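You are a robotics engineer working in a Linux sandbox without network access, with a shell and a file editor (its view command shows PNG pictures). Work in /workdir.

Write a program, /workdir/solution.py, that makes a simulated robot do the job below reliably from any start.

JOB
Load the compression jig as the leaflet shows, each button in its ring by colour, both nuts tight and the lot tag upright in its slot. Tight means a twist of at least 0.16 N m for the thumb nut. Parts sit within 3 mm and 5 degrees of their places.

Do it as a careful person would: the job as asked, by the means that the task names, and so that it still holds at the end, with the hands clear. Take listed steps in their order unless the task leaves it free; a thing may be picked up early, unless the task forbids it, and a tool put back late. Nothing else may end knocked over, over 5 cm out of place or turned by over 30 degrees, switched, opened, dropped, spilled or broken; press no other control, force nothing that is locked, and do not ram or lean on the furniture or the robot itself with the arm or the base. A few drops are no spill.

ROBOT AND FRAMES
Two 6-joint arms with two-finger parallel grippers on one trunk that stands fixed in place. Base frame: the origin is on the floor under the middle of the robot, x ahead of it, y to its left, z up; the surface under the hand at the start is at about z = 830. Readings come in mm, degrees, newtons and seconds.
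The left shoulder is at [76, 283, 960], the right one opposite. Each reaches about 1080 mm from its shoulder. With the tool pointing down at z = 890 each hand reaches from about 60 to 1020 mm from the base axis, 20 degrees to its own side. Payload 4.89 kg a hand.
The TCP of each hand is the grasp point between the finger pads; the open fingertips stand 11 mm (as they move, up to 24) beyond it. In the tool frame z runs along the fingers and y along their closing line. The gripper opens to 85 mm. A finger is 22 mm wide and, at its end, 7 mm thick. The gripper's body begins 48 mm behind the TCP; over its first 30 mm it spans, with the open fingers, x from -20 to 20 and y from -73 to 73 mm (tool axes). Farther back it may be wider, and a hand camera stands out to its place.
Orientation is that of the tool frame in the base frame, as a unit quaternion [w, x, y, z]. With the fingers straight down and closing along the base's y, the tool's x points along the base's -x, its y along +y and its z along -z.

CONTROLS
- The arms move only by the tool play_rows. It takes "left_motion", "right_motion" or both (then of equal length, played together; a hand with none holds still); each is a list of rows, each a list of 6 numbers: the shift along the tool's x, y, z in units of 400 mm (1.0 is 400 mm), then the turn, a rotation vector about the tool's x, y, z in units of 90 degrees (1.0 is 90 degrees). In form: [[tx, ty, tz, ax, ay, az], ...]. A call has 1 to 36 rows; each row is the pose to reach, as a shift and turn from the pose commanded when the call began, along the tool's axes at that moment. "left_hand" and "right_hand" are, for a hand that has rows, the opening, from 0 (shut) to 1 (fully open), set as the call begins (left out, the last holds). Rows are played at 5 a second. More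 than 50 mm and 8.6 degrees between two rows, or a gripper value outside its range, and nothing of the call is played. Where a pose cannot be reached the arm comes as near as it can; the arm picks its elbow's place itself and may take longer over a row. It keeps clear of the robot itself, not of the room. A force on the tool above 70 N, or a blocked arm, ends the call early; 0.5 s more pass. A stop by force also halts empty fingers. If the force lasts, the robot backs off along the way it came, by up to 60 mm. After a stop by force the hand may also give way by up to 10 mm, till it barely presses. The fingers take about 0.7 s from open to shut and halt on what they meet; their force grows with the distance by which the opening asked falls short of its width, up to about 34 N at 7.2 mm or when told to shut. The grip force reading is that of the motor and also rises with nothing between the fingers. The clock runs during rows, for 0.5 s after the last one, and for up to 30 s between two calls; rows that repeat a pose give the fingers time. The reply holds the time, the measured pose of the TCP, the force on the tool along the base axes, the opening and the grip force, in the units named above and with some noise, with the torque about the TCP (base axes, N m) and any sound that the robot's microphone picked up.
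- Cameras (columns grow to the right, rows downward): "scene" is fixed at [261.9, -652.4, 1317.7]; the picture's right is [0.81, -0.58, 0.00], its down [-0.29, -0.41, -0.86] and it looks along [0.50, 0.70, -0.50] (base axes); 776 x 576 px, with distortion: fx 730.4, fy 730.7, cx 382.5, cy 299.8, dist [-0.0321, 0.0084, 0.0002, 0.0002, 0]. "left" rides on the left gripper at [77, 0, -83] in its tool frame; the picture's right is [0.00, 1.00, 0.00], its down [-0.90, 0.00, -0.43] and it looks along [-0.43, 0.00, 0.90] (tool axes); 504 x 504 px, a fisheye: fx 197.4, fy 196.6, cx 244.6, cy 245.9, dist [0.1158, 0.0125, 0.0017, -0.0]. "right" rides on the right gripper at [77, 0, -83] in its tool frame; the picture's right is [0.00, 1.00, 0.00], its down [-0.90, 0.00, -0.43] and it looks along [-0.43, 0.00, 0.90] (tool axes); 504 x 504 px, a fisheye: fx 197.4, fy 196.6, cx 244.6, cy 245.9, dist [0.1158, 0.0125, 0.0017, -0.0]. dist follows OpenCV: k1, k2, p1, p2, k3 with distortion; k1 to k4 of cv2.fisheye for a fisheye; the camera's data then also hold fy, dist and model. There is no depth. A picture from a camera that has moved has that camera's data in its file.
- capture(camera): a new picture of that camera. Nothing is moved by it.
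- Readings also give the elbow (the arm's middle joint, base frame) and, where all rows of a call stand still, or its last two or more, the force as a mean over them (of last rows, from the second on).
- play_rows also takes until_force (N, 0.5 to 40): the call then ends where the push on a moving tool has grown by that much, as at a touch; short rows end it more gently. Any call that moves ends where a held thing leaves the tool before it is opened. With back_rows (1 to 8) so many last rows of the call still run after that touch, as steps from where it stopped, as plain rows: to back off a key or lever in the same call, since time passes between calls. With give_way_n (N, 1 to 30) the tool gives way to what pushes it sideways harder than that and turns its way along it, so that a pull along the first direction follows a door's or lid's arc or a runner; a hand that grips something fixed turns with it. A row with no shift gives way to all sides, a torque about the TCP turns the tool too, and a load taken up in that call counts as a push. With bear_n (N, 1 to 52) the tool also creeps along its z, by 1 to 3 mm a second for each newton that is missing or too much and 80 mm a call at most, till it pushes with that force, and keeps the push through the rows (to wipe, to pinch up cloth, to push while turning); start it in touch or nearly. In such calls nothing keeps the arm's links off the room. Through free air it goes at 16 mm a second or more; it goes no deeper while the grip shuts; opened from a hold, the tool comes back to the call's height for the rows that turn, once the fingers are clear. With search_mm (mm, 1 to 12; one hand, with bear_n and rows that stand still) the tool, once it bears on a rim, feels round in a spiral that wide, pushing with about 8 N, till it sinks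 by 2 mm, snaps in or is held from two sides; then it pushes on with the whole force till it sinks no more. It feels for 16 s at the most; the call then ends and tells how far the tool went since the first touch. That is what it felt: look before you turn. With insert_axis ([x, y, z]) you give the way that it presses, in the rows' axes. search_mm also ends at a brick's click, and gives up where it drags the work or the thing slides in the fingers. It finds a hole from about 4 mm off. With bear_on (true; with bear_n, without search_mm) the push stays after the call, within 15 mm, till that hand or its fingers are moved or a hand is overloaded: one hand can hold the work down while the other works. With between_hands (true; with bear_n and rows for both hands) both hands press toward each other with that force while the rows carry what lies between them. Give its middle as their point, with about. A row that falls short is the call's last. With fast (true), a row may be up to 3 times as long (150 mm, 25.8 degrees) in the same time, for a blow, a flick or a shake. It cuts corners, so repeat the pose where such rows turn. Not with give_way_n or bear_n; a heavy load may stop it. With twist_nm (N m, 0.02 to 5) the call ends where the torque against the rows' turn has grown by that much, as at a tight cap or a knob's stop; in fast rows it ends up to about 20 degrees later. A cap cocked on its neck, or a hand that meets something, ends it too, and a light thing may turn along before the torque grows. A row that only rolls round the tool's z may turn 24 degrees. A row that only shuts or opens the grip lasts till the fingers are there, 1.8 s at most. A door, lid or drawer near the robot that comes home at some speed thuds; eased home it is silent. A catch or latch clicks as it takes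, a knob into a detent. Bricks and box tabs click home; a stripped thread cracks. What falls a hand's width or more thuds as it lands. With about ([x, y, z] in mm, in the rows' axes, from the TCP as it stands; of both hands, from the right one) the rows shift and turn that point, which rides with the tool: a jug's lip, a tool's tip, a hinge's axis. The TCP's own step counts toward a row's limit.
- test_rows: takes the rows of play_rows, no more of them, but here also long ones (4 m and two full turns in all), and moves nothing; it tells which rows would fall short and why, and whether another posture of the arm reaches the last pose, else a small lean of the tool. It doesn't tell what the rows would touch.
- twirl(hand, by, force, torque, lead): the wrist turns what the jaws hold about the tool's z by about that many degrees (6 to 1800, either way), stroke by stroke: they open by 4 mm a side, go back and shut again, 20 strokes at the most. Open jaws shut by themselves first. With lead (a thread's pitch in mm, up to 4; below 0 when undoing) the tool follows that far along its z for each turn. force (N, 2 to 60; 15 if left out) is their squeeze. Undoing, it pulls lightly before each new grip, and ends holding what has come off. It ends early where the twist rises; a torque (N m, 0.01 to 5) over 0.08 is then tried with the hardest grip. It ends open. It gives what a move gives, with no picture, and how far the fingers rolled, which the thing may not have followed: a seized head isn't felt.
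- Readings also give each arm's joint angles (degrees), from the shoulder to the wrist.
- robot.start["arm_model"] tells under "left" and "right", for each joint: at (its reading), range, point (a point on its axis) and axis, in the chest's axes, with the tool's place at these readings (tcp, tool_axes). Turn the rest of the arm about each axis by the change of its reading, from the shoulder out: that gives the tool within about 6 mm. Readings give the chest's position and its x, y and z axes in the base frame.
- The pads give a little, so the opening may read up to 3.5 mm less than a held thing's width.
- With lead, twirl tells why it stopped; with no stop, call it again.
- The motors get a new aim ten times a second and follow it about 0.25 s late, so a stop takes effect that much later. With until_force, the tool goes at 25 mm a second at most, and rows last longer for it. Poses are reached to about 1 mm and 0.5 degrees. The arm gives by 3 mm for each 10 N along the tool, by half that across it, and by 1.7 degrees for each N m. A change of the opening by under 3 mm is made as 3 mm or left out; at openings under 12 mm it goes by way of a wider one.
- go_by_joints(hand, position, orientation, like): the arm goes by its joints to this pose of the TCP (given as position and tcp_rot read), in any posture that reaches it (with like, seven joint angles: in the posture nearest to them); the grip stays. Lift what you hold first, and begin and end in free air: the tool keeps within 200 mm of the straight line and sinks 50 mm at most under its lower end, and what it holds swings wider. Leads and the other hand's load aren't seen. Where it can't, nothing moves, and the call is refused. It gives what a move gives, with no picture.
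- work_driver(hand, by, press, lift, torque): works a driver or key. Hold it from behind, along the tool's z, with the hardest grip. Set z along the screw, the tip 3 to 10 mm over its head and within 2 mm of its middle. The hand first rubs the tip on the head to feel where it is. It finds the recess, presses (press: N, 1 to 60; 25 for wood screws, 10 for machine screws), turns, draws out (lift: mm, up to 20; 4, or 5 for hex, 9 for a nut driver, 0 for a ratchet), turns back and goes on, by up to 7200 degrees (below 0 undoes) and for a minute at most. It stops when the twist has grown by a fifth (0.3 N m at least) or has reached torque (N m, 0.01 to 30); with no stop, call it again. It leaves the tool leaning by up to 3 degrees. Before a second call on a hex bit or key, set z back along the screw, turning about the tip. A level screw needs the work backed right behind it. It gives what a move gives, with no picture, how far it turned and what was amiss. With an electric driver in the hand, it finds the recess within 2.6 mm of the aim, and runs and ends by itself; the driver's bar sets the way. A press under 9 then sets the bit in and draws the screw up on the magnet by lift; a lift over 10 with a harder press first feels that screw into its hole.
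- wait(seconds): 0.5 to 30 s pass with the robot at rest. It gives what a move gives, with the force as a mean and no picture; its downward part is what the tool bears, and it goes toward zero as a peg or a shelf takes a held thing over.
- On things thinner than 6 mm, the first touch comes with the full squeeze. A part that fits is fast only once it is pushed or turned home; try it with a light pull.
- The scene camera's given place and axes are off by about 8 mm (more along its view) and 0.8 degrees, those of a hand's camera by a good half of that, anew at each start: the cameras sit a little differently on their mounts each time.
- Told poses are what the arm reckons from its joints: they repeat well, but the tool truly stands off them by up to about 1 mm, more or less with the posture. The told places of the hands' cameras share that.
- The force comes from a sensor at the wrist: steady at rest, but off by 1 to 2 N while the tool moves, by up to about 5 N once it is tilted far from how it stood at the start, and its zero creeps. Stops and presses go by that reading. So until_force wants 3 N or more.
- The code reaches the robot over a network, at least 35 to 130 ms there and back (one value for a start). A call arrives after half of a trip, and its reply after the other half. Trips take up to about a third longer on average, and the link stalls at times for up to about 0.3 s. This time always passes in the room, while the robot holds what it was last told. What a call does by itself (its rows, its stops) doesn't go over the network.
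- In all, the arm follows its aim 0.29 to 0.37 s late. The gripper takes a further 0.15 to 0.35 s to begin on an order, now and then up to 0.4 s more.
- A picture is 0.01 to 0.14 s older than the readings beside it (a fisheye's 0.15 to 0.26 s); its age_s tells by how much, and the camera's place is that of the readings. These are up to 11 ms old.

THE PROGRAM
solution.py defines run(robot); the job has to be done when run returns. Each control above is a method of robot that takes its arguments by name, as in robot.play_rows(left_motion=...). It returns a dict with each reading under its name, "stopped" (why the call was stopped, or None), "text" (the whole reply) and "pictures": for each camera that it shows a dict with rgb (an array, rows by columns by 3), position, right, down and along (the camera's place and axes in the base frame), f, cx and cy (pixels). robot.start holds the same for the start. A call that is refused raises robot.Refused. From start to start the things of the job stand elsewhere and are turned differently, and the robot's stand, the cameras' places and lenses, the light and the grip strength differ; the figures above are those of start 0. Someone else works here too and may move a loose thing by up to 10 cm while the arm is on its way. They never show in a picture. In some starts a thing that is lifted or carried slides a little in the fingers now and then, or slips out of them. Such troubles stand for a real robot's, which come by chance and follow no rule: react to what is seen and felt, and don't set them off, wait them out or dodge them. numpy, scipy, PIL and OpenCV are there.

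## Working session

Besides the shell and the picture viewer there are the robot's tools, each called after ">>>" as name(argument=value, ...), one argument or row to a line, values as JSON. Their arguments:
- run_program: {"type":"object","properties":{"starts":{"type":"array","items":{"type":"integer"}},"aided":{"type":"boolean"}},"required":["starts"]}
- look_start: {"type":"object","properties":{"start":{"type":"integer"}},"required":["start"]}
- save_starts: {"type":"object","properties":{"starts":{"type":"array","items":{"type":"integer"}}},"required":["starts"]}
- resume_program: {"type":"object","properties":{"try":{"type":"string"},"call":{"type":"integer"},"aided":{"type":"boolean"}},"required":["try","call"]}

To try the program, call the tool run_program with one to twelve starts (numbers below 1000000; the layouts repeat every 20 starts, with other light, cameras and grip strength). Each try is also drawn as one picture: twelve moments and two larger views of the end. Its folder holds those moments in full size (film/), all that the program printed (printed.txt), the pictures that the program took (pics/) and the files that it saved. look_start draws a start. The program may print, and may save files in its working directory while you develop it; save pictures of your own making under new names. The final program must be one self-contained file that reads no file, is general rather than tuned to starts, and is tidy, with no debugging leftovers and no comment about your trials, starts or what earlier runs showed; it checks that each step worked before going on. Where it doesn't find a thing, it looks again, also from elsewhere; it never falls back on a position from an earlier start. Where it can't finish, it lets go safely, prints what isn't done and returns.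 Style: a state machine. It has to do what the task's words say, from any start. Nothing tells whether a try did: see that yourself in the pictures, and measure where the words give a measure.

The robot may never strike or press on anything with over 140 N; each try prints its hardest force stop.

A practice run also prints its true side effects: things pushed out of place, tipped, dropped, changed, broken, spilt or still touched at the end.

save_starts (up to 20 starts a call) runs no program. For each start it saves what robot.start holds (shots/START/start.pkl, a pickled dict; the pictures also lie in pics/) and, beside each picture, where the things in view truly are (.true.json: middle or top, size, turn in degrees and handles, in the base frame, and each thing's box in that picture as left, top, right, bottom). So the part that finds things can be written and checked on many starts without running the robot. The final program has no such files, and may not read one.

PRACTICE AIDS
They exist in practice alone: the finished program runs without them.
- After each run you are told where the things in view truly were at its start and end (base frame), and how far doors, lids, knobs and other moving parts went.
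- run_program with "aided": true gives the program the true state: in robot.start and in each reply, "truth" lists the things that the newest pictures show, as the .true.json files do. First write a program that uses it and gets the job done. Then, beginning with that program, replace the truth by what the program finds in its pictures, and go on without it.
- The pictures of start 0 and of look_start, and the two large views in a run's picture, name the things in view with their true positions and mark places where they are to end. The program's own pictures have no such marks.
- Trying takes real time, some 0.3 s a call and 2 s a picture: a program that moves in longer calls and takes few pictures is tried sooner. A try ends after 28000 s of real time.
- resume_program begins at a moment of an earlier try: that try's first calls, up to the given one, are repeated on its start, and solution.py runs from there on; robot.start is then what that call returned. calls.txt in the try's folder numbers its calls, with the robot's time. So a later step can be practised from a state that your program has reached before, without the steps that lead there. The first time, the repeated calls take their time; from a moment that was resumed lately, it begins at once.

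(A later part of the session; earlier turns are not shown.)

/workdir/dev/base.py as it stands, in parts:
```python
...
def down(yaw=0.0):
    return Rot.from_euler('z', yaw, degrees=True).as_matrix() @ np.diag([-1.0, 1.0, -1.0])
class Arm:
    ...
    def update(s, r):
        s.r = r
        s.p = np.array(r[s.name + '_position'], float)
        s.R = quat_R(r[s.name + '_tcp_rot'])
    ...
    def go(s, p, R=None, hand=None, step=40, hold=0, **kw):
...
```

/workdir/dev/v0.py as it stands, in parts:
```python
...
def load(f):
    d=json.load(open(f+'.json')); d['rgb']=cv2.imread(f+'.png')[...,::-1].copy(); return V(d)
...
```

>>> run_program(
  starts=[20],
  aided=true,
)

```text
start 20: the program ran to its end; ended at 86 s after 72 calls; force stops 0; side effects: none; picture: runs/007_start20/film.png
truly, at the start (base frame, mm): compression jig middle [764.0, 113.0, 865.0], turned 171.0 degrees; steel spacer middle [878.0, 507.0, 835.0], turned 15.0 degrees; steel spacer middle [579.0, 216.0, 835.0], turned 25.0 degrees; test button middle [792.0, 414.0, 844.0], turned -121.0 degrees; test button middle [718.0, 396.0, 844.0], turned -78.0 degrees; test button middle [618.0, 437.0, 844.0], turned -105.0 degrees; platen middle [703.0, -87.0, 850.0], turned -92.0 degrees; steel spacer middle [626.0, 126.0, 835.0], turned -8.0 degrees; steel spacer middle [637.0, 181.0, 835.0], turned 152.0 degrees; test button middle [712.0, 276.0, 842.0], turned -163.0 degrees; test button middle [849.0, 331.0, 836.0], turned 19.0 degrees; test button middle [760.0, 471.0, 844.0], turned -78.0 degrees; platen middle [791.0, -89.0, 850.0], turned -92.0 degrees; lot tag middle [795.0, -215.0, 859.0], turned -2.0 degrees; thumb nut middle [541.0, -285.0, 838.0], turned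 -32.0 degrees; thumb nut middle [677.0, -308.0, 838.0], turned -74.0 degrees
truly, at the end (base frame, mm): compression jig middle [764.0, 113.0, 865.0], turned 171.0 degrees; steel spacer middle [878.0, 507.0, 835.0], turned 15.0 degrees; steel spacer middle [579.0, 216.0, 835.0], turned 25.0 degrees; test button middle [792.0, 414.0, 844.0], turned -121.0 degrees; test button middle [718.0, 396.0, 844.0], turned -78.0 degrees; test button middle [618.0, 437.0, 844.0], turned -105.0 degrees; platen middle [703.0, -87.0, 850.0], turned -92.0 degrees; steel spacer middle [626.0, 126.0, 835.0], turned -8.0 degrees; steel spacer middle [637.0, 181.0, 835.0], turned 152.0 degrees; test button middle [712.0, 276.0, 842.0], turned -163.0 degrees; test button middle [849.0, 331.0, 836.0], turned 19.0 degrees; test button middle [760.0, 471.0, 844.0], turned -78.0 degrees; platen middle [791.0, -89.0, 850.0], turned -92.0 degrees; lot tag middle [795.0, -215.0, 859.0], turned -2.0 degrees; thumb nut middle [541.0, -285.0, 838.0], turned -32.0 degrees; thumb nut middle [677.0, -308.0, 838.0], turned -74.0 degrees
3.6 949.7] F [0.2, -0.1, -0.2] w 0.0 None t 65.2 real 0.5 []
go left [698.8 123.3 937. ] -> [698.9 122.6 937.6] F [0.1, -0.1, -0.1] w 0.0 None t 66.3 real 0.4 []
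go left [698.8 123.3 916. ] -> [699.1 123.3 924.6] F [-0.6, 0.0, 0.8] w 0.0 stopped in row 7 (left hand): the force on the tool changed by as much as was asked; the commanded pose now lies on the row's line, as far along as the tool got t 68.3 real 0.8 []
  T post z 924.6 [-0.4, 0.0, -0.1]
go left [699.1 123.3 950. ] -> [698.9 123.4 949.5] F [-0.1, 0.2, -0.9] w 0.0 None t 70.2 real 0.3 []
go left [836.2 147.1 950. ] -> [835.9 147.5 950.2] F [-0.7, -0.2, -0.1] w 0.0 None t 71.6 real 0.4 []
go left [836.2 147.1 894. ] -> [836.  147.6 893.4] F [-0.2, -0.1, -0.4] w 0.0 None t 72.8 real 0.3 []
go left [836.2 147.1 873. ] -> [835.7 147.4 883.6] F [-0.1, -0.3, 0.6] w 0.0 stopped in row 6 (left hand): the force on the tool changed by as much as was asked; the commanded pose now lies on the row's line, as far along as the tool got t 74.6 real 0.6 []
  T slot z 883.6 [-0.4, 0.1, 0.0]
go left [835.8 147.5 950. ] -> [836.1 146.6 949.7] F [-0.3, -0.1, -0.9] w 0.0 None t 76.6 real 0.3 []
go left [714. 333. 950.] -> [713.8 333.1 950.9] F [-0.2, -0.3, -0.9] w 0.0 None t 79.3 real 0.7 []
go left [714. 333. 874.] -> [715.1 333.1 873.5] F [-0.6, -0.1, -0.4] w 0.0 None t 81.3 real 0.6 []
go left [714. 333. 853.] -> [713.8 333.2 861.5] F [-0.2, 0.0, 0.2] w 0.0 stopped in row 7 (left hand): the force on the tool changed by as much as was asked; the commanded pose now lies on the row's line, as far along as the tool got t 83.2 real 1.0 []
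  T tray z 861.5 [-0.2, -0.1, 0.2]
t: 84.2
left_position: [713.8, 333.2, 861.5]
left_tcp_rot: [-0.002, 0.081, 0.997, 0.002]
left_contact_force: [-0.2, -0.1, 0.2]
left_mean force: [-0.39, -0.1, 0.1]
left_moment: [0.02, -0.01, 0.0]
left_grip_width: 0.0
left_grip_force: 18.3
left_joint angles: [-4.1, 31.4, 0.0, 92.5, 123.8, 90.2, -13.3]
left_elbow: [281.0, 429.0, 1322.9]
right_position: [530.2, -181.8, 1163.3]
right_tcp_rot: [0.0, 0.0, 1.0, 0.0]
right_contact_force: [0.0, 0.7, 0.5]
right_mean force: [0.01, 0.62, 0.42]
right_moment: [-0.11, 0.0, -0.01]
right_grip_width: 85.3
right_grip_force: 0.0
right_joint angles: [12.1, 2.4, 0.0, 84.5, 87.0, 90.0, 12.1]
right_elbow: [76.0, -408.8, 1385.0]
chest position: [-0.1, -0.0, 959.9]
chest axes: [[1.0, 0.0, 0.0], [0.0, 1.0, 0.0], [0.0, 0.0, 1.0]]
go left [713.8 333.2 950. ] -> [713.3 333.6 949.3] F [-0.2, 0.1, -0.7] w 0.0 None t 85.5 real 0.4 []
```

```bash
cd /workdir; grep -v "^go left" runs/007_start20/printed.txt | head -32; grep "^go" runs/007_start20/printed.txt | sed -n '3,5p' | cut -c1-260
```

```text
rel [0, 0, 0] got [ 0.1 -0.1  0. ] at [519.7 300.1 900. ] [0.0, 0.0, 1.0, 0.0]
rel [0, 0, 0] got [0. 0. 0.] at [519.7 300.1 900. ] [0.0, 0.0, 1.0, 0.0]
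rel [0.3, 0, 0] got [0. 0. 0.] at [519.7 300.1 900. ] [0.0, 0.0, 1.0, 0.0]
rel [0.3, 0, 0] got [ 1.3 -0.1 -0.1] at [521.  300.  899.9] [0.0, 0.0, 1.0, 0.0]
rel [-0.3, 0, 0] got [0.  0.  0.1] at [521. 300. 900.] [0.0, 0.0, 1.0, 0.0]
rel [-0.3, 0, 0] got [-1.2  0.1 -0.1] at [519.8 300.1 899.9] [0.0, 0.0, 1.0, 0.0]
rel [0, 0.5, 0] got [0. 0. 0.] at [519.8 300.1 899.9] [0.0, 0.0, 1.0, 0.0]
rel [0, -0.5, 0] got [0. 0. 0.] at [519.8 300.1 899.9] [0.0, 0.0, 1.0, 0.0]
rel [0, 0, -10] got [ 0.   0.  -9.8] at [519.8 300.1 890.1] [0.0, 0.0, 1.0, 0.0]
rel [0, 0, 10] got [ 0.1 -0.1 10.4] at [519.9 300.  900.5] [0.0, 0.0, 1.0, 0.0]
rel [0, 0, -30] got [  0.    0.1 -30.5] at [519.9 300.1 870. ] [-0.001, 0.0, 1.0, 0.0]
rel [0, 0, 30] got [-0.1 -0.2 29.9] at [519.8 299.9 899.9] [0.0, 0.0, 1.0, 0.0]
rel [2, 0, 0] got [ 2.3  0.  -0.2] at [522.1 299.9 899.7] [0.0, 0.0, 1.0, 0.0]
rel [-2, 0, 0] got [-2.2  0.1  0.2] at [519.9 300.  899.9] [0.0, 0.0, 1.0, 0.0]
rel [0, 2, 0] got [0.3 2.1 0. ] at [520.2 302.1 899.9] [0.0, 0.0, 1.0, 0.0]
rel [0, -2, 0] got [-0.1 -2.7  0. ] at [520.1 299.4 899.9] [0.0, 0.0, 1.0, 0.001]
wait [520.1 299.5 899.9] [0.1, 0.0, -0.1]
wait [520.1 299.5 899.9] [0.0, -0.1, -0.1]
  W 85 z 840.5 [-0.3, -0.4, 0.5] 85.3
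  W 60 z 848.4 [-0.3, -0.6, -0.1] 60.5
  W 45 z 851.4 [0.0, -0.2, 0.3] 45.1
  W 36 z 852.7 [-0.3, -0.1, 0.2] 36.5
  W 28 z 853.5 [0.0, -0.2, 0.1] 26.5
  W 20 z 853.9 [-0.3, -0.3, 0.1] 20.5
  W 8 z 854.0 [0.0, 0.3, 0.4] 7.6
  W 0 z 853.6 [-0.3, 0.1, -0.3] 0.0
  T base z 871.5 [-0.2, -0.3, 0.2]
  T post z 924.6 [-0.4, 0.0, -0.1]
  T slot z 883.6 [-0.4, 0.1, 0.0]
  T tray z 861.5 [-0.2, -0.1, 0.2]
t: 84.2
left_position: [713.8, 333.2, 861.5]
go left [520 300 835] -> [520.5 300.3 840.5] F [0.1, -0.5, 0.8] w 85.3 stopped in row 7 (left hand): the force on the tool changed by as much as was asked; the commanded pose now lies on the row's line, as far along as the tool got t 24.5 real 0.5 []
go left [520 300 865] -> [520.3 299.7 865.1] F [-0.3, -0.4, -0.4] w 60.5 None t 27.2 real 0.4 []
go left [520 300 835] -> [520.1 300.1 848.4] F [0.0, -0.4, 0.3] w 60.5 stopped in row 6 (left hand): the force on the tool changed by as much as was asked; the commanded pose now lies on the row's line, as far along as the tool got t 29.0 real 0.8 []
```

```bash
cd /workdir
cat dev/base.py > solution.py; cat >> solution.py <<'EOF'

def run(robot):
    L = Arm(robot, 'left')
    R0 = down(0)
    cum = np.zeros(3); out = []
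    def rel(d, hold=1, **kw):
        row = list(R0.T @ np.array(d, float) / 400) + [0, 0, 0]
        r = robot.play_rows(left_motion=[row] * (1 + hold), **kw); L.update(r)
        cum[:] += d
        out.append(np.r_[d, cum, L.p])
    L.go([740, 100, 960], down(0), hold=2)
    rng = np.random.default_rng(0)
    for k in range(14): rel([.2, 0, 0])
    for k in range(14): rel([-.2, 0, 0])
    for k in range(10): rel([0, .2, 0])
    for k in range(12): rel(np.r_[rng.normal(size=2) * 1.5, 0].round(2))
    for k in range(12): rel(np.r_[rng.normal(size=2) * .4, 3 * (-1) ** k].round(2))
    for k in range(8): rel([0, 0, -3], hold=0)
    np.save('out.npy', np.array(out))
EOF
```

```text
(no output)
```

>>> run_program(
  starts=[20],
  aided=true,
)

```text
start 20: the program ran to its end; ended at 73 s after 71 calls; force stops 0; side effects: none; picture: runs/008_start20/film.png
truly, at the start (base frame, mm): compression jig middle [764.0, 113.0, 865.0], turned 171.0 degrees; steel spacer middle [878.0, 507.0, 835.0], turned 15.0 degrees; steel spacer middle [579.0, 216.0, 835.0], turned 25.0 degrees; test button middle [792.0, 414.0, 844.0], turned -121.0 degrees; test button middle [718.0, 396.0, 844.0], turned -78.0 degrees; test button middle [618.0, 437.0, 844.0], turned -105.0 degrees; platen middle [703.0, -87.0, 850.0], turned -92.0 degrees; steel spacer middle [626.0, 126.0, 835.0], turned -8.0 degrees; steel spacer middle [637.0, 181.0, 835.0], turned 152.0 degrees; test button middle [712.0, 276.0, 842.0], turned -163.0 degrees; test button middle [849.0, 331.0, 836.0], turned 19.0 degrees; test button middle [760.0, 471.0, 844.0], turned -78.0 degrees; platen middle [791.0, -89.0, 850.0], turned -92.0 degrees; lot tag middle [795.0, -215.0, 859.0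], turned -2.0 degrees; thumb nut middle [541.0, -285.0, 838.0], turned -32.0 degrees; thumb nut middle [677.0, -308.0, 838.0], turned -74.0 degrees
truly, at the end (base frame, mm): compression jig middle [764.0, 113.0, 865.0], turned 171.0 degrees; steel spacer middle [878.0, 507.0, 835.0], turned 15.0 degrees; steel spacer middle [579.0, 216.0, 835.0], turned 25.0 degrees; test button middle [792.0, 414.0, 844.0], turned -121.0 degrees; test button middle [718.0, 396.0, 844.0], turned -78.0 degrees; test button middle [618.0, 437.0, 844.0], turned -105.0 degrees; platen middle [703.0, -87.0, 850.0], turned -92.0 degrees; steel spacer middle [626.0, 126.0, 835.0], turned -8.0 degrees; steel spacer middle [637.0, 181.0, 835.0], turned 152.0 degrees; test button middle [712.0, 276.0, 842.0], turned -163.0 degrees; test button middle [849.0, 331.0, 836.0], turned 19.0 degrees; test button middle [760.0, 471.0, 844.0], turned -78.0 degrees; platen middle [791.0, -89.0, 850.0], turned -92.0 degrees; lot tag middle [795.0, -215.0, 859.0], turned -2.0 degrees; thumb nut middle [541.0, -285.0, 838.0], turned -32.0 degrees; thumb nut middle [677.0, -308.0, 838.0], turned -74.0 degrees
go left [740 100 960] -> [739.4  99.8 960.2] F [-0.5, -0.3, -0.3] w 85.3 None t 2.4 real 0.7 []
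```

```bash
cd /workdir; python3 -c "
import numpy as np
np.set_printoptions(precision=1,suppress=True,linewidth=220)
o=np.load('runs/008_start20/out.npy'); e=o[:,6:]-o[:,3:6]; e-=e.mean(0)
for a,b in((0,28),(28,38),(38,50),(50,62),(62,70)):
    print('seg',a)
    for k in range(3): print(' d',o[a:b,k]) if a>=38 and a<62 and k<2 else None; print(' e',e[a:b,k])
"
```

```text
seg 0
 e [ 0.5  0.3  0.1 -0.1 -0.3  0.2 -0.  -0.2 -0.4 -0.6  0.3 -0.  -0.2 -0.4 -0.2 -0.   0.2  0.4 -0.4 -0.2 -0.   0.2  0.4 -0.4 -0.2 -0.   0.2  0.4]
 e [-0.1 -0.1 -0.1 -0.1 -0.1 -0.2 -0.2 -0.2 -0.3 -0.3 -0.1 -0.1 -0.1 -0.1 -0.1 -0.1 -0.1 -0.1 -0.3 -0.3 -0.3 -0.3 -0.3 -0.  -0.  -0.  -0.  -0. ]
 e [0.2 0.3 0.2 0.2 0.2 0.  0.1 0.  0.  0.  0.  0.1 0.  0.  0.  0.  0.  0.  0.2 0.1 0.1 0.1 0.1 0.3 0.1 0.1 0.1 0.1]
seg 28
 e [ 0.4  0.4  0.3  0.3  0.3  0.4 -0.6 -0.6 -0.6 -0.6]
 e [-0.2  0.5  0.2 -0.  -0.2 -0.4  0.5  0.3  0.1 -0.1]
 e [0.1 0.2 0.1 0.1 0.1 0.1 0.2 0.1 0.1 0.1]
seg 38
 d [ 0.2  1.  -0.8  2.  -1.1 -0.9 -3.5 -1.9 -0.8  0.6 -0.2 -1. ]
 e [ 0.2 -0.8  0.1  0.3  0.1  0.3  0.3 -0.1 -0.2  0.4 -0.6  0.4]
 d [-0.2  0.2  0.5  1.4 -1.9  0.1 -0.3 -1.1 -0.5  1.6  2.   0.5]
 e [-0.3 -0.5  0.3 -0.3  0.7  0.5  0.   0.2 -0.2  0.3  0.6 -0. ]
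 e [-0.1  0.1 -0.1 -0.1 -0.1  0.   0.  -0.1 -0.1 -0.1 -0.3 -0.3]
seg 50
 d [ 0.4 -0.3 -0.2 -0.4 -0.1  0.1 -0.3  0.3 -0.5  0.5  0.1  0.6]
 e [ 0.3  0.4  0.4 -0.3 -0.2  0.  -0.  -0.2  0.2 -0.1 -0.5  0.1]
 d [ 0.  -0.4  0.1 -0.1  0.2  0.1 -0.1  0.6  0.6  0.3 -0.1  0.8]
 e [ 0.   0.1 -0.1  0.2 -0.1 -0.3 -0.1  0.1 -0.5  0.4  0.3  0.5]
 e [ 0.1 -0.3  0.  -0.1 -0.1 -0.4 -0.3 -0.5 -0.1 -0.4 -0.1 -0.6]
seg 62
 e [ 0.   0.1  0.  -0.3  0.   0.   0.1  0.2]
 e [0.2 0.3 0.4 0.3 0.2 0.2 0.3 0.2]
 e [-0.2 -0.4 -0.5 -0.7 -0.5 -0.7  0.3  0. ]
```

```bash
cd /workdir; python3 -c "
import numpy as np, pickle, glob
np.set_printoptions(precision=2,suppress=True,linewidth=220)
o=np.load('runs/008_start20/out.npy')
for k in range(3): print(sorted(set(o[:,6+k].round(1).tolist())))
D=pickle.load(open('runs/006_start20/log.pkl','rb'))
for h in ('left','right'):
  P=np.array([e['read'][h+'_position'] for e in D['log'] if e['hand']==h])
  if h=='left': P=np.r_[P,o[38:62,6:]]
  for k in range(3):
    q=np.arange(.8,1.4,.0002); c=np.abs(np.exp(2j*np.pi*P[:,k][:,None]/q).mean(0)); print(h,k,q[c.argmax()],c.max())
"
```

```text
[732.8, 732.9, 733.1, 733.6, 733.9, 734.0, 734.1, 734.2, 734.9, 735.2, 737.1, 739.4, 740.3, 740.4, 740.5, 740.6, 740.7, 741.4, 742.4, 742.5, 742.6]
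[99.7, 99.8, 99.9, 100.0, 100.8, 100.9, 101.5, 101.8, 101.9, 102.1, 102.6, 102.7, 102.8, 103.6, 104.0, 104.1, 104.2, 104.3, 104.4, 105.0, 106.0, 106.2, 106.7, 106.8, 106.9, 107.0]
[936.2, 939.5, 941.5, 944.7, 947.5, 950.7, 953.8, 957.0, 959.6, 959.7, 959.8, 959.9, 960.1, 960.2, 960.3, 960.4, 960.5, 962.9, 963.1, 963.2, 963.3]
left 0 1.1055999999999664 0.5044790128840909
left 1 0.8583999999999936 0.3607255883025617
left 2 1.1131999999999656 0.43615830112130255
right 0 0.8483999999999947 0.6302089950743278
right 1 1.0985999999999672 0.7391495510129567
right 2 0.9413999999999845 0.6115518816348917
```

```bash
cd /workdir
mkdir -p dev/src; cat > dev/src/a_geometry.py <<'EOF'
"""Load the compression jig as its leaflet shows.

The program is a state machine (see Job). It surveys the bench with the hand
cameras, calibrates them on the engraved rings, and then takes each step of the
leaflet through FIND, PICK, CARRY, FIT and CHECK. Lengths are in mm and angles
in degrees, in the robot's base frame unless said otherwise.
"""
from dataclasses import dataclass, field

import cv2
import numpy as np
from scipy.spatial.transform import Rotation

# Heights of the surfaces.
BENCH = 830.0
TRAY = BENCH + 8.0
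BASE_TOP = BENCH + 18.0
SLOT_TOP = BENCH + 30.0
POST_TOP = BENCH + 71.0

# The jig, in its own frame: x along the rings, the slot at the (-x, -y) corner.
RING_PITCH = 36.0
RING_RADIUS = 15.85
POST_X = 66.0
SLOT_XY = (-65.0, -45.0)

UP = np.array([0.0, 0.0, 1.0])


# ---------------------------------------------------------------- geometry

def unit(v):
    return v / (np.linalg.norm(v, axis=-1, keepdims=True) + 1e-12)


def turn(vector):
    """Rotation matrix of a rotation vector in degrees."""
    return Rotation.from_rotvec(np.asarray(vector, float), degrees=True).as_matrix()


def wrap(angle, period=360.0):
    return (angle + period / 2) % period - period / 2


def heading(angle):
    return np.array([np.cos(np.radians(angle)), np.sin(np.radians(angle)), 0.0])


def gap(a, b):
    """Distance of two points as seen from above."""
    return float(np.hypot(a[0] - b[0], a[1] - b[1]))


class Pose:
    """A rigid frame: rotation R and origin p."""

    def __init__(self, p=(0, 0, 0), R=np.eye(3)):
        self.p = np.array(p, float)
        self.R = np.array(R, float)

    @staticmethod
    def level(x, y, z, yaw=0.0):
        return Pose((x, y, z), turn(UP * yaw))

    @staticmethod
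    def downward(x, y, z, yaw=0.0):
        """The tool pointing down; at yaw 0 its camera is on the robot's side."""
        return Pose((x, y, z), turn(UP * yaw) @ np.diag([-1.0, 1.0, -1.0]))

    def __matmul__(self, other):
        return Pose(self.R @ other.p + self.p, self.R @ other.R)

    def inverse(self):
        return Pose(-self.R.T @ self.p, self.R.T)

    def apply(self, points):
        return np.asarray(points, float) @ self.R.T + self.p

    def local(self, points):
        return (np.asarray(points, float) - self.p) @ self.R

    def shifted(self, by):
        return Pose(self.p + by, self.R)

    def at_height(self, z):
        return Pose((self.p[0], self.p[1], z), self.R)

    def nudged(self, twist):
        """Shifted by twist[:3] and turned about its own origin by twist[3:]."""
        return Pose(self.p + twist[:3], turn(twist[3:]) @ self.R)

    def twist_to(self, other):
        rotation = Rotation.from_matrix(other.R @ self.R.T)
        return np.r_[other.p - self.p, rotation.as_rotvec(degrees=True)]

    @property
    def yaw(self):
        return float(np.degrees(np.arctan2(-self.R[0, 1], self.R[1, 1])))

    @property
    def tilt(self):
        return float(np.degrees(np.arccos(min(1.0, abs(self.R[2, 2])))))


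EOF
cat > dev/src/b_models.py <<'EOF'
# ------------------------------------------------------------- part models

class Outline:
    """Points on a part's visible edges, in a frame at the middle of its top.

    A point with a non-zero facing shows only to a camera on that side. Line
    points lie on a thin dark line, all others on a step of colour.
    """

    def __init__(self, points, tangents, line=False, weight=1.0, facing=0.0):
        self.points = np.asarray(points, float)
        self.tangents = np.broadcast_to(tangents, self.points.shape)
        self.facing = np.broadcast_to(facing, self.points.shape)
        self.line = np.broadcast_to(line, len(self.points))
        self.weight = np.broadcast_to(weight, len(self.points))

    def __add__(self, other):
        names = ("points", "tangents", "line", "weight", "facing")
        return Outline(*(np.concatenate([getattr(self, n), getattr(other, n)]) for n in names))


def circle(radius, count, x=0.0, z=0.0, one_sided=False, **style):
    angles = (np.arange(count) + 0.5) * 2 * np.pi / count
    outward = np.c_[np.cos(angles), np.sin(angles), np.zeros(count)]
    return Outline(radius * outward + (x, 0, z), np.cross(UP, outward),
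                   facing=outward * one_sided, **style)


def polyline(corners, spacing, **style):
    points, tangents = [], []
    corners = np.asarray(corners, float)
    for a, b in zip(corners[:-1], corners[1:]):
        count = max(1, round(np.linalg.norm(b - a) / spacing))
        points.append(a + (np.arange(count)[:, None] + 0.5) / count * (b - a))
        tangents.append(np.tile(unit(b - a), (count, 1)))
    return Outline(np.concatenate(points), np.concatenate(tangents), **style)


def rectangle(half_x, half_y, spacing, middle=(0, 0, 0), **style):
    signs = np.array([(-1, -1, 0), (1, -1, 0), (1, 1, 0), (-1, 1, 0), (-1, -1, 0)])
    return polyline(signs * (half_x, half_y, 0) + middle, spacing, **style)


@dataclass(frozen=True)
class Kind:
    """A kind of part; width is what the fingers close on."""
    name: str
    length: float
    width: float
    height: float
    bore: float = 0.0
    outline: Outline = field(default=None, compare=False)

    @property
    def round(self):
        return self.length == self.width


def round_kind(name, diameter, height, bore=0.0):
    outline = circle(diameter / 2, 40) + circle(diameter / 2, 40, z=-height, one_sided=True, weight=0.3)
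    if bore:
        outline += circle(bore / 2, 24)
    return Kind(name, diameter, diameter, height, bore, outline)


RINGS = (circle(RING_RADIUS, 40, x=-RING_PITCH, line=True) + circle(RING_RADIUS, 40, line=True)
         + circle(RING_RADIUS, 40, x=RING_PITCH, line=True))
BASE_EDGE = rectangle(89.2, 54.3, 5, weight=0.25)
SLOT_EDGE = rectangle(23.0, 6.5, 4, (*SLOT_XY, SLOT_TOP - BASE_TOP), weight=0.1)
PLATEN_EDGE = (rectangle(79.5, 24.6, 5, weight=0.25)
               + circle(4.75, 16, x=-POST_X, weight=0.5) + circle(4.75, 16, x=POST_X, weight=0.5))

JIG = Kind("jig", 180, 110, 18, outline=RINGS + BASE_EDGE)
PLATEN = Kind("platen", 160, 50, 8, outline=RINGS + PLATEN_EDGE)
SPACER = round_kind("spacer", 20, 9.4, bore=9.6)
BUTTON = round_kind("button", 29, 12.5)
NUT = round_kind("thumb nut", 30, 16, bore=8.0)
TAG = Kind("lot tag", 36, 2, 42)


EOF
cat > dev/src/c_vision.py <<'EOF'
# ---------------------------------------------------------------- pictures

def finger_reach(opening):
    """How far the fingertips stand beyond the TCP at this opening."""
    return float(np.interp(opening, (0, 8, 20, 27, 36, 45, 60, 85),
                           (23.6, 24.0, 23.9, 23.5, 22.7, 21.4, 18.4, 10.5)))


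def told_camera(picture):
    axes = np.array([picture["right"], picture["down"], picture["along"]], float).T
    return Pose(picture["position"], Rotation.from_matrix(axes).as_matrix())


def sample(image, pixels, mode=cv2.INTER_LINEAR):
    """The image's values at pixels, an array of shape (rows, columns, 2)."""
    return cv2.remap(image, pixels.astype(np.float32), None, mode, borderMode=cv2.BORDER_REPLICATE)


def edge_field(image, softness):
    """Edge directions as doubled angles, of length near 1 on any clear edge."""
    smooth = cv2.GaussianBlur(image, (0, 0), 0.7)
    gx = cv2.Sobel(smooth, cv2.CV_32F, 1, 0) / 8
    gy = cv2.Sobel(smooth, cv2.CV_32F, 0, 1) / 8
    doubled = np.dstack([(gx * gx - gy * gy).mean(2), 2 * (gx * gy).mean(2)])
    size = np.linalg.norm(doubled, axis=2, keepdims=True) + 1e-6
    return doubled / size * np.sqrt(size) / (np.sqrt(size) + softness)


class Eye:
    """A hand camera: where it is told to sit on the tool, and where it does."""

    def __init__(self, tool, picture):
        self.told_mount = tool.inverse() @ told_camera(picture)
        self.mount = self.told_mount
        self.calibrated = False


class View:
    """One picture of a hand camera."""

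    def __init__(self, eye, picture, opening):
        self.eye = eye
        self.opening = opening
        self.tool = told_camera(picture) @ eye.told_mount.inverse()
        self.image = np.asarray(picture["rgb"], np.float32)
        self.focal = np.array([picture["f"], picture["fy"]], float)
        self.centre = np.array([picture["cx"], picture["cy"]], float)
        self.lens = np.r_[np.asarray(picture["dist"], float)[::-1], 1.0]
        self.covers = []

    @property
    def camera(self):
        return self.tool @ self.eye.mount

    def project(self, points):
        q = self.camera.local(points)
        radius = np.hypot(q[..., 0], q[..., 1]) + 1e-9
        angle = np.arctan2(radius, q[..., 2])
        scale = angle * np.polyval(self.lens, angle ** 2) / radius
        return q[..., :2] * scale[..., None] * self.focal + self.centre

    def cover(self, pose, kind):
        """Note a part whose top hides what lies under it."""
        self.covers.append((pose, kind.length / 2 + 3, kind.width / 2 + 3))

    def shows(self, points):
        """Which points are in the picture, clear of the gripper and the covers."""
        points = np.asarray(points, float)
        seen = unit(self.camera.local(points))[..., 2] > np.cos(np.radians(63))
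        eye = self.eye.mount.p
        ray = self.tool.local(points) - eye
        run = np.maximum(-ray[..., 0], 1e-6)
        front = eye + ray * np.minimum((eye[0] - 13) / run, 1)[..., None]
        back = eye + ray * np.minimum((eye[0] + 12) / run, 1)[..., None]
        free = (front[..., 0] > 13.01) | (front[..., 2] > finger_reach(self.opening) + 2)
        between = (np.maximum(abs(front[..., 1]), abs(back[..., 1])) < self.opening / 2 - 0.5)
        seen &= free | (between & (front[..., 2] > -22))
        for pose, half_x, half_y in self.covers:
            eye, q = pose.local(self.camera.p), pose.local(points)
            hit = eye + (q - eye) * (eye[2] / (eye[2] - q[..., 2]))[..., None]
            seen &= (q[..., 2] > -1) | (abs(hit[..., 0]) > half_x) | (abs(hit[..., 1]) > half_y)
        return seen

    def colours(self, points):
        return sample(self.image, self.project(points)[None])[0]

    def plan(self, grid):
        """The picture as seen from straight above, on a grid of level points."""
        return sample(self.image, self.project(grid), cv2.INTER_CUBIC)

    def draw(self, outline, pose):
        """The outline's visible points: their indices, pixels and normals."""
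        points = pose.apply(outline.points)
        facing = ((outline.facing @ pose.R.T) * (self.camera.p - points)).sum(1)
        index = np.flatnonzero(self.shows(points) & (facing >= 0))
        pixels = self.project(points[index])
        along = unit(self.project(points[index] + 0.1 * outline.tangents[index] @ pose.R.T) - pixels)
        return index, pixels, np.c_[along[:, 1], -along[:, 0]]

    def trace(self, outline, pose, reach):
        """Find the edge within reach pixels of each visible point of the outline."""
        index, pixels, normals = self.draw(outline, pose)
        if not len(index):
            return Marks(self, index, pixels, normals, np.zeros(0))
        offsets = np.arange(-reach - 1.75, reach + 1.76, 0.25)
        across = pixels[:, None] + offsets[None, :, None] * normals[:, None]
        aside = 0.7 * np.c_[-normals[:, 1], normals[:, 0]][:, None]
        profile = sum(sample(self.image, across + k * aside, cv2.INTER_CUBIC) for k in (-1, 0, 1)) / 3
        grey = profile.mean(2)
        before, after = grey[:, :-12], grey[:, 12:]
        dip = (before + after) / 2 - grey[:, 6:-6] - 0.3 * abs(before - after)
        step = np.sqrt(((profile[:, 9:-3] - profile[:, 3:-9]) ** 2).mean(2))
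        response = np.where(outline.line[index, None], dip, step)
        offsets = offsets[6:-6]
        peak = (response[:, 1:-1] >= response[:, :-2]) & (response[:, 1:-1] >= response[:, 2:])
        nearness = 1 / (1 + (offsets[1:-1] / reach) ** 2)
        best = (response[:, 1:-1] * peak * nearness).argmax(1)
        rows = np.arange(len(index))
        a, b, c = (response[rows, best + k] for k in range(3))
        offset = offsets[best + 1] + 0.25 * np.clip((a - c) / (2 * (a - 2 * b + c) - 1e-9), -1, 1)
        strength = np.where(peak[rows, best] & (b > 4), b / (abs(b) + 10), 0.0)
        return Marks(self, index, pixels + offset[:, None] * normals, normals, strength)


@dataclass
class Marks:
    """Where one view shows the edges of an outline."""
    view: View
    index: np.ndarray
    pixels: np.ndarray
    normals: np.ndarray
    strength: np.ndarray

    def misses(self, points):
        return ((self.view.project(points) - self.pixels) * self.normals).sum(1)


LOOSE = 50.0
LEVEL_PLAY = np.array([LOOSE, LOOSE, 0.01, 0.01, 0.01, LOOSE])
EDGE_NOISE = 0.4


def align(views, outline, pose, play, reaches=(3, 2, 1.5, 1.5), prior=None, eye=None):
    """Move the pose until the outline lies on the edges in all views.

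    play is how far each of its six freedoms may stray from the prior pose.
    With an eye, that camera's mount is adjusted along with it.
    """
    prior = prior or pose
    for reach in reaches:
        traced = [view.trace(outline, pose, reach) for view in views]
        for _ in range(3):
            stiffness = np.r_[1 / np.asarray(play, float) ** 2, np.full(6, 1e12)]
            strayed = np.r_[prior.twist_to(pose), np.zeros(6)]
            if eye:
                stiffness[6:] = 1 / np.array([8, 8, 8, 0.8, 0.8, 0.8]) ** 2
                strayed[6:] = eye.told_mount.twist_to(eye.mount)
            matrix, pull = np.diag(stiffness), -stiffness * strayed
            for marks in traced:
                points = pose.apply(outline.points[marks.index])
                miss = marks.misses(points)
                slope = np.stack([marks.misses(points + 0.01 * e) - miss for e in np.eye(3)], 1) / 0.01
                spin = np.radians(np.cross(points - pose.p, slope))
                swing = np.radians(np.cross(points - marks.view.camera.p, slope))
                axes = marks.view.tool.R
                jacobian = np.hstack([slope, spin, -slope @ axes, -swing @ axes])
                weight = marks.strength * outline.weight[marks.index] / EDGE_NOISE ** 2
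                weight = weight / (1 + (miss / (0.3 * reach)) ** 2)
                matrix += jacobian.T @ (jacobian * weight[:, None])
                pull -= jacobian.T @ (miss * weight)
            change = np.linalg.solve(matrix, pull)
            pose = pose.nudged(change[:6])
            if eye:
                eye.mount = eye.mount.nudged(change[6:])
    return pose


def support(views, outline, pose, within=0.8):
    """The share of the outline's visible points that lie on an edge."""
    found = visible = 0.0
    for view in views:
        marks = view.trace(outline, pose, 2)
        close = abs(marks.misses(pose.apply(outline.points[marks.index]))) < within
        found += outline.weight[marks.index] @ (close & (marks.strength > 0))
        visible += outline.weight[marks.index].sum()
    return found / max(visible, 0.15 * outline.weight.sum() * len(views), 1e-9)


def level_grid(middle, half_x, half_y, z, spacing=1.0):
    """Points on a level plane; x grows along the columns, y along the rows."""
    x, y = np.meshgrid(middle[0] + np.arange(-half_x, half_x + 0.01, spacing),
                       middle[1] + np.arange(-half_y, half_y + 0.01, spacing))
    return np.dstack([x, y, np.full_like(x, z)])


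def peaks(response, least, apart):
    """Rows and columns of the local maxima, the highest first."""
    top = cv2.dilate(response, np.ones((2 * apart + 1, 2 * apart + 1), np.uint8))
    places = np.argwhere((response >= top) & (response > least))
    return places[np.argsort(-response[places[:, 0], places[:, 1]])]


def annulus(radius, blur):
    """A ring-shaped kernel of sum 1, and the angle of each of its cells."""
    half = int(radius + 3 * blur + 1)
    y, x = np.mgrid[-half:half + 1, -half:half + 1]
    ring = np.exp(-0.5 * ((np.hypot(x, y) - radius) / blur) ** 2)
    return (ring / ring.sum()).astype(np.float32), np.arctan2(y, x).astype(np.float32)


EOF
cat > dev/src/d_find.py <<'EOF'
# ---------------------------------------------------------- finding things

def ring_rows(view):
    """Level poses at the middle of each row of three engraved rings in the view."""
    grid = level_grid(view.camera.p, 260, 300, BASE_TOP + 3)
    grey = view.plan(grid).mean(2)
    dip = cv2.GaussianBlur(grey, (0, 0), 2.5) - cv2.GaussianBlur(grey, (0, 0), 0.8)
    dip = np.tanh(dip / 3) * view.shows(grid)
    response = cv2.filter2D(dip.astype(np.float32), -1, annulus(RING_RADIUS, 0.9)[0])
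    rings = np.array([grid[r, c] for r, c in peaks(response, 0.2, 8)[:60]]).reshape(-1, 3)
    rows = []
    for middle in rings:
        near = rings[abs(np.linalg.norm(rings - middle, axis=1) - RING_PITCH) < 4]
        for i, a in enumerate(near):
            for b in near[:i]:
                if gap((a + b) / 2, middle) < 2:
                    yaw = np.degrees(np.arctan2(b[1] - a[1], b[0] - a[0]))
                    rows.append(Pose.level(*(a + b + middle) / 3, yaw))
    return rows


def face_slot(view, pose):
    """The jig's pose, turned half round if that brings the slot onto the dark block."""
    block = level_grid(SLOT_XY, 18, 4, 6, 2).reshape(-1, 3)
    options = (pose, pose @ Pose.level(0, 0, 0, 180))
    if not all(view.shows(option.apply(block)).all() for option in options):
        return None
    shade = [np.median(view.colours(option.apply(block))) for option in options]
    return options[int(np.argmin(shade))] if min(shade) < 0.75 * max(shade) else None


def ringed_parts(view):
    """The jig and platens that a view shows, as (certainty, kind, pose)."""
    found = []
    for row in ring_rows(view):
        pose = align([view], RINGS, row, (LOOSE, LOOSE, 10, 0.01, 0.01, LOOSE), (2, 1.5))
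        options = []
        for kind, edge in ((JIG, BASE_EDGE), (PLATEN, PLATEN_EDGE)):
            fitted = align([view], kind.outline, pose, (LOOSE, LOOSE, 10, 0.5, 0.5, LOOSE), (2, 1.5))
            options.append((min(support([view], edge, fitted), support([view], RINGS, fitted)), kind, fitted))
        certainty, kind, pose = max(options, key=lambda option: option[0])
        if kind is JIG:
            pose = face_slot(view, pose)
        if pose and certainty > 0.5 and abs(pose.p[2] - BASE_TOP) < 30:
            found.append((certainty, kind, pose))
    return found


def calibrate(views, kind, pose):
    """Fit a hand camera's mount to its views of a ringed part; gives the part's pose."""
    eye = views[0].eye
    eye.mount = eye.told_mount
    matched = []
    for view in views:
        rows = [row for row in ring_rows(view) if gap(row.p, pose.p) < 25]
        if rows:
            row = Pose.level(*rows[0].p, pose.yaw + wrap(rows[0].yaw - pose.yaw, 180))
            matched.append((view, align([view], RINGS, row, (LOOSE, LOOSE, 10, 0.01, 0.01, LOOSE))))
    if len(matched) < 3:
        return None

    # Each view alone puts the part elsewhere; a shift of the camera explains that.
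    matrix = np.vstack([np.hstack([np.eye(3)[:, :2], -view.tool.R]) for view, _ in matched])
    target = np.concatenate([seen.p - UP * pose.p[2] for _, seen in matched])
    x, y, *shift = np.linalg.lstsq(matrix, target, rcond=None)[0]
    eye.mount = eye.mount.shifted(shift)
    pose = Pose.level(x, y, pose.p[2], np.median([seen.yaw - pose.yaw for _, seen in matched]) + pose.yaw)
    pose = align(views, RINGS, pose, LEVEL_PLAY, (3, 2), eye=eye)
    pose = align(views, kind.outline, pose, LEVEL_PLAY, (2, 1.5, 1.5), eye=eye)
    eye.calibrated = support(views, RINGS, pose, within=0.5) > 0.6
    return pose if eye.calibrated else None


EOF
cat > dev/build.sh <<'EOF'
#!/bin/bash
cd /workdir/dev; cat src/*.py > sol.py
EOF
chmod +x dev/build.sh; dev/build.sh; cd dev; cat > data.py <<'EOF'
import pickle, glob, time, sys
from sol import *
np.set_printoptions(precision=2,suppress=True,linewidth=200)
def qR(q): return Rotation.from_quat([q[1],q[2],q[3],q[0]]).as_matrix()
def dataset(run):
    D=pickle.load(open(run+'/log.pkl','rb')); s=D['start']
    eyes={h:Eye(Pose(s[h+'_position'],qR(s[h+'_tcp_rot'])),s['pictures'][h]) for h in('left','right')}
    for e in D['log']: e['view']=View(eyes[e['hand']],e['pic'],e['read'][e['hand']+'_grip_width'])
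    D['eyes']=eyes
    D['views']=lambda tag,h=None:[e['view'] for e in D['log'] if e['tag']==tag and h in(None,e['hand'])]
    D['jig']=[t for t in D['T'] if t['name']=='compression jig'][0]
    D['platens']=sorted([t for t in D['T'] if t['name']=='platen'],key=lambda t:t['centre'][0])
    return D
def calib(D):
    j,p=D['jig'],D['platens'][0]
    D['jp']=calibrate(D['views']('jig'),JIG,Pose.level(*j['centre'][:2],848,j['yaw']))
    D['pp']=calibrate(D['views']('platen'),PLATEN,Pose.level(*p['centre'][:2],854,p['yaw']))
RUNS=sorted(glob.glob('/workdir/runs/00[56]_*'))
EOF
cat > t1.py <<'EOF'
from data import *
for run in RUNS:
    D=dataset(run); t=time.time(); out=[]
    for v in D['views']('survey'):
        for c,k,p in ringed_parts(v):
            T=[D['jig']] if k is JIG else D['platens']
            b=min(T,key=lambda t:gap(t['centre'],p.p))
            out.append('%s%.2f/%d/%d'%(k.name[0],c,gap(b['centre'],p.p),wrap(p.yaw-b['yaw'],360 if k is JIG else 180)))
    t1=time.time(); calib(D)
    print(run[-7:],' '.join(out),'t %.1f %.1f'%(t1-t,time.time()-t1))
    for h,p,T,tag,k in(('left',D['jp'],D['jig'],'jig',JIG),('right',D['pp'],D['platens'][0],'platen',PLATEN)):
        e=D['eyes'][h]
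        if p is None: print('   FAIL',h); continue
        vs=D['views'](tag)
        sp=np.array([p.twist_to(align([v],k.outline,p,(50,50,50,.01,.01,50)))[[0,1,2,5]] for v in vs])
        print('   ',h,e.told_mount.twist_to(e.mount),p.p[:2]-T['centre'][:2],'%.2f'%wrap(p.yaw-T['yaw']),'sup %.2f'%support(vs,RINGS,p,.5),'spread',abs(sp).max(0))
EOF
python3 t1.py
```

```text
start12 j0.96/3/0 p0.91/4/0 p0.89/4/0 p0.99/3/0 p0.91/3/0 j0.97/4/0 t 0.8 1.1
    left [ 0.61 -0.58  3.5   0.24  0.41 -0.26] [ 0.41 -0.05] 0.42 sup 0.99 spread [0.25 0.19 0.33 0.09]
    right [-0.52  2.26 -2.9  -0.1  -0.52  0.16] [-0.09  0.7 ] 0.20 sup 0.99 spread [0.27 0.21 0.92 0.1 ]
start15 j0.97/3/0 p1.00/7/0 p0.95/7/0 j0.96/7/0 p0.76/6/0 p0.91/6/0 j0.99/8/0 t 0.8 0.9
   FAIL left
   FAIL right
_start1 j0.91/4/0 p0.93/7/0 p0.93/7/0 p1.00/5/0 p0.89/5/0 j0.97/6/0 t 0.8 1.1
    left [ 1.28 -2.15 -1.38 -0.62  0.65 -0.28] [ 0.09 -0.73] -0.10 sup 1.00 spread [0.28 0.28 0.52 0.06]
    right [ 4.5  -0.85 -9.15  0.29  0.04 -0.49] [ 1.48 -0.42] 0.06 sup 0.99 spread [0.26 0.07 0.55 0.07]
start10 j0.97/5/0 p0.84/6/0 p0.78/6/0 p0.98/6/0 j0.92/7/0 t 1.0 1.0
    left [ 5.43 -0.55  0.01  0.11  0.    0.15] [-0.2  -0.33] 0.03 sup 1.00 spread [0.18 0.21 0.61 0.06]
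    right [ 5.56  1.97 -4.36 -0.73 -0.18 -0.24] [-0.8   0.23] -0.53 sup 0.99 spread [0.13 0.26 0.34 0.08]
start14 j0.98/4/0 p0.93/5/0 p0.92/4/0 j0.97/5/0 t 0.8 1.0
    left [-1.59  0.31  5.39 -0.15  0.06 -0.88] [-0.34  0.17] 0.42 sup 0.99 spread [0.18 0.26 0.55 0.04]
    right [ 4.86  1.29  0.3   0.08 -0.25 -0.25] [-0.16 -0.87] 0.41 sup 0.99 spread [0.2  0.19 0.45 0.03]
start16 j0.92/7/0 p0.73/7/0 p0.86/7/0 j0.94/2/0 p1.00/3/0 p0.92/3/0 p0.80/3/0 t 0.9 1.0
    left [-5.02  1.78  7.54  0.25 -0.38 -0.17] [-0.78 -0.69] 0.21 sup 1.00 spread [0.26 0.21 0.24 0.07]
    right [ 3.91 -1.26 -0.43 -0.16 -0.06  0.21] [ 0.2  -1.71] -0.25 sup 1.00 spread [0.16 0.24 0.31 0.06]
start17 j0.99/1/0 p0.90/3/0 p0.88/2/0 p0.89/2/0 p1.00/2/0 p0.97/2/0 j0.97/3/0 p0.91/4/0 t 0.7 1.0
    left [ 2.2  -4.24 -1.08 -0.16  0.06 -0.34] [-1.5  -0.85] -0.21 sup 0.87 spread [0.7  0.95 0.4  0.15]
    right [-0.49  1.12 -6.23 -0.15  0.08 -0.43] [-0.73 -1.17] -0.02 sup 0.99 spread [0.13 0.17 0.46 0.1 ]
_start2 p0.80/7/0 j0.95/7/0 p0.74/7/0 p0.72/3/0 p1.00/3/0 t 0.8 1.0
    left [-3.04  4.8  -2.6  -0.32  0.36 -0.25] [ 0.31 -0.64] 0.45 sup 0.98 spread [0.19 0.19 0.35 0.12]
    right [ 4.64 -1.02  7.51  0.37 -0.61 -0.03] [ 1.5  -1.58] 0.31 sup 1.00 spread [0.26 0.32 0.37 0.1 ]
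start20 p0.84/3/0 p0.80/2/0 j0.90/2/0 p1.00/9/0 p0.95/9/0 p0.89/8/0 t 1.1 1.1
    left [ 4.32  0.01 -4.42 -0.32 -0.27 -0.33] [0.23 1.36] -0.00 sup 0.99 spread [0.1  0.19 0.31 0.07]
    right [-7.68  0.45  7.39 -0.04 -0.35 -0.71] [-0.23  0.87] 0.32 sup 1.00 spread [0.22 0.16 0.23 0.1 ]
_start4 j0.98/4/0 j0.87/5/0 p0.98/0/0 p1.00/0/0 p1.00/0/0 j0.93/0/0 p1.00/0/0 p1.00/0/0 p0.93/0/0 p0.91/0/0 t 0.8 1.0
    left [-4.31  2.87  3.45  0.2   0.28 -0.51] [-0.91  0.39] 0.61 sup 1.00 spread [0.19 0.26 0.63 0.03]
    right [ 0.93 -1.51  3.92 -0.22 -0.11  0.08] [-0.42 -0.23] -0.08 sup 1.00 spread [0.14 0.25 0.51 0.07]
_start6 j0.97/3/0 p0.68/2/0 j0.92/4/0 p0.96/4/0 p0.93/3/0 t 0.8 0.9
    left [ 1.02 -0.23  4.98 -0.09  0.08 -0.43] [ 1.9  -1.17] 0.16 sup 1.00 spread [0.36 0.33 0.55 0.12]
   FAIL right
_start7 j0.97/1/0 p0.93/3/0 j0.91/4/0 p0.91/2/0 p0.81/2/0 t 0.7 0.9
   FAIL left
    right [-1.44  1.32 -0.16  0.15 -0.33  0.29] [0.2  0.41] 0.27 sup 0.99 spread [0.19 0.22 0.3  0.11]
```

```bash
cd /workdir/dev; cat > t2.py <<'EOF'
from data import *
ims=[]
for run,tag in (('005_start15','jig'),('006_start6','platen'),('006_start7','jig'),('006_start17','jig')):
    D=dataset('../runs/'+run)
    T=D['jig'] if tag=='jig' else D['platens'][0]
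    print(run,[[round(gap(r.p,T['centre'])) for r in ring_rows(v)] for v in D['views'](tag)])
    ims.append(np.hstack([v.image[120:340,120:380] for v in D['views'](tag)]))
calib(D); p=D['jp']
print(np.array([p.twist_to(align([v],JIG.outline,p,(50,50,50,.01,.01,50)))[[0,1,2,5]] for v in D['views']('jig')]))
print([e['pic']['age_s'] for e in D['log'] if e['tag']=='jig'])
print(np.array([e['view'].tool.p-e['read']['left_position'] for e in D['log'] if e['tag']=='jig']))
cv2.imwrite('a.png',np.vstack(ims)[...,::-1])
EOF
python3 t2.py
```

```text
005_start15 [[105, 128, 182], [75], [241], [214], [185], [103, 100]]
006_start6 [[242, 97, 66, 107, 149, 2], [], [242, 96], [97], [6, 60, 98], [237, 89, 165]]
006_start7 [[197, 289, 149], [236], [197], [76, 235], [198, 164, 102, 313], [91]]
006_start17 [[228, 246, 3], [4, 80, 81], [229, 247, 3], [2, 77, 89], [230, 3], [247, 282, 2]]
[[ 0.7   0.95  0.18 -0.06]
 [-0.08 -0.15  0.4   0.04]
 [-0.01  0.06 -0.09 -0.04]
 [-0.01  0.24  0.38  0.04]
 [-0.38 -0.08  0.38 -0.15]
 [ 0.03 -0.22 -0.22 -0.03]]
[0.222, 0.209, 0.229, 0.226, 0.22, 0.203]
[[ 0.46  0.21 -0.13]
 [-0.97  1.2  -0.11]
 [ 0.42 -0.24 -0.48]
 [-0.84 -1.53 -0.19]
 [ 0.4  -0.06 -0.1 ]
 [ 0.43 -0.34 -0.67]][ WARN:0@3.687] global loadsave.cpp:1063 imwrite_ Unsupported depth image for selected encoder is fallbacked to CV_8U.
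```

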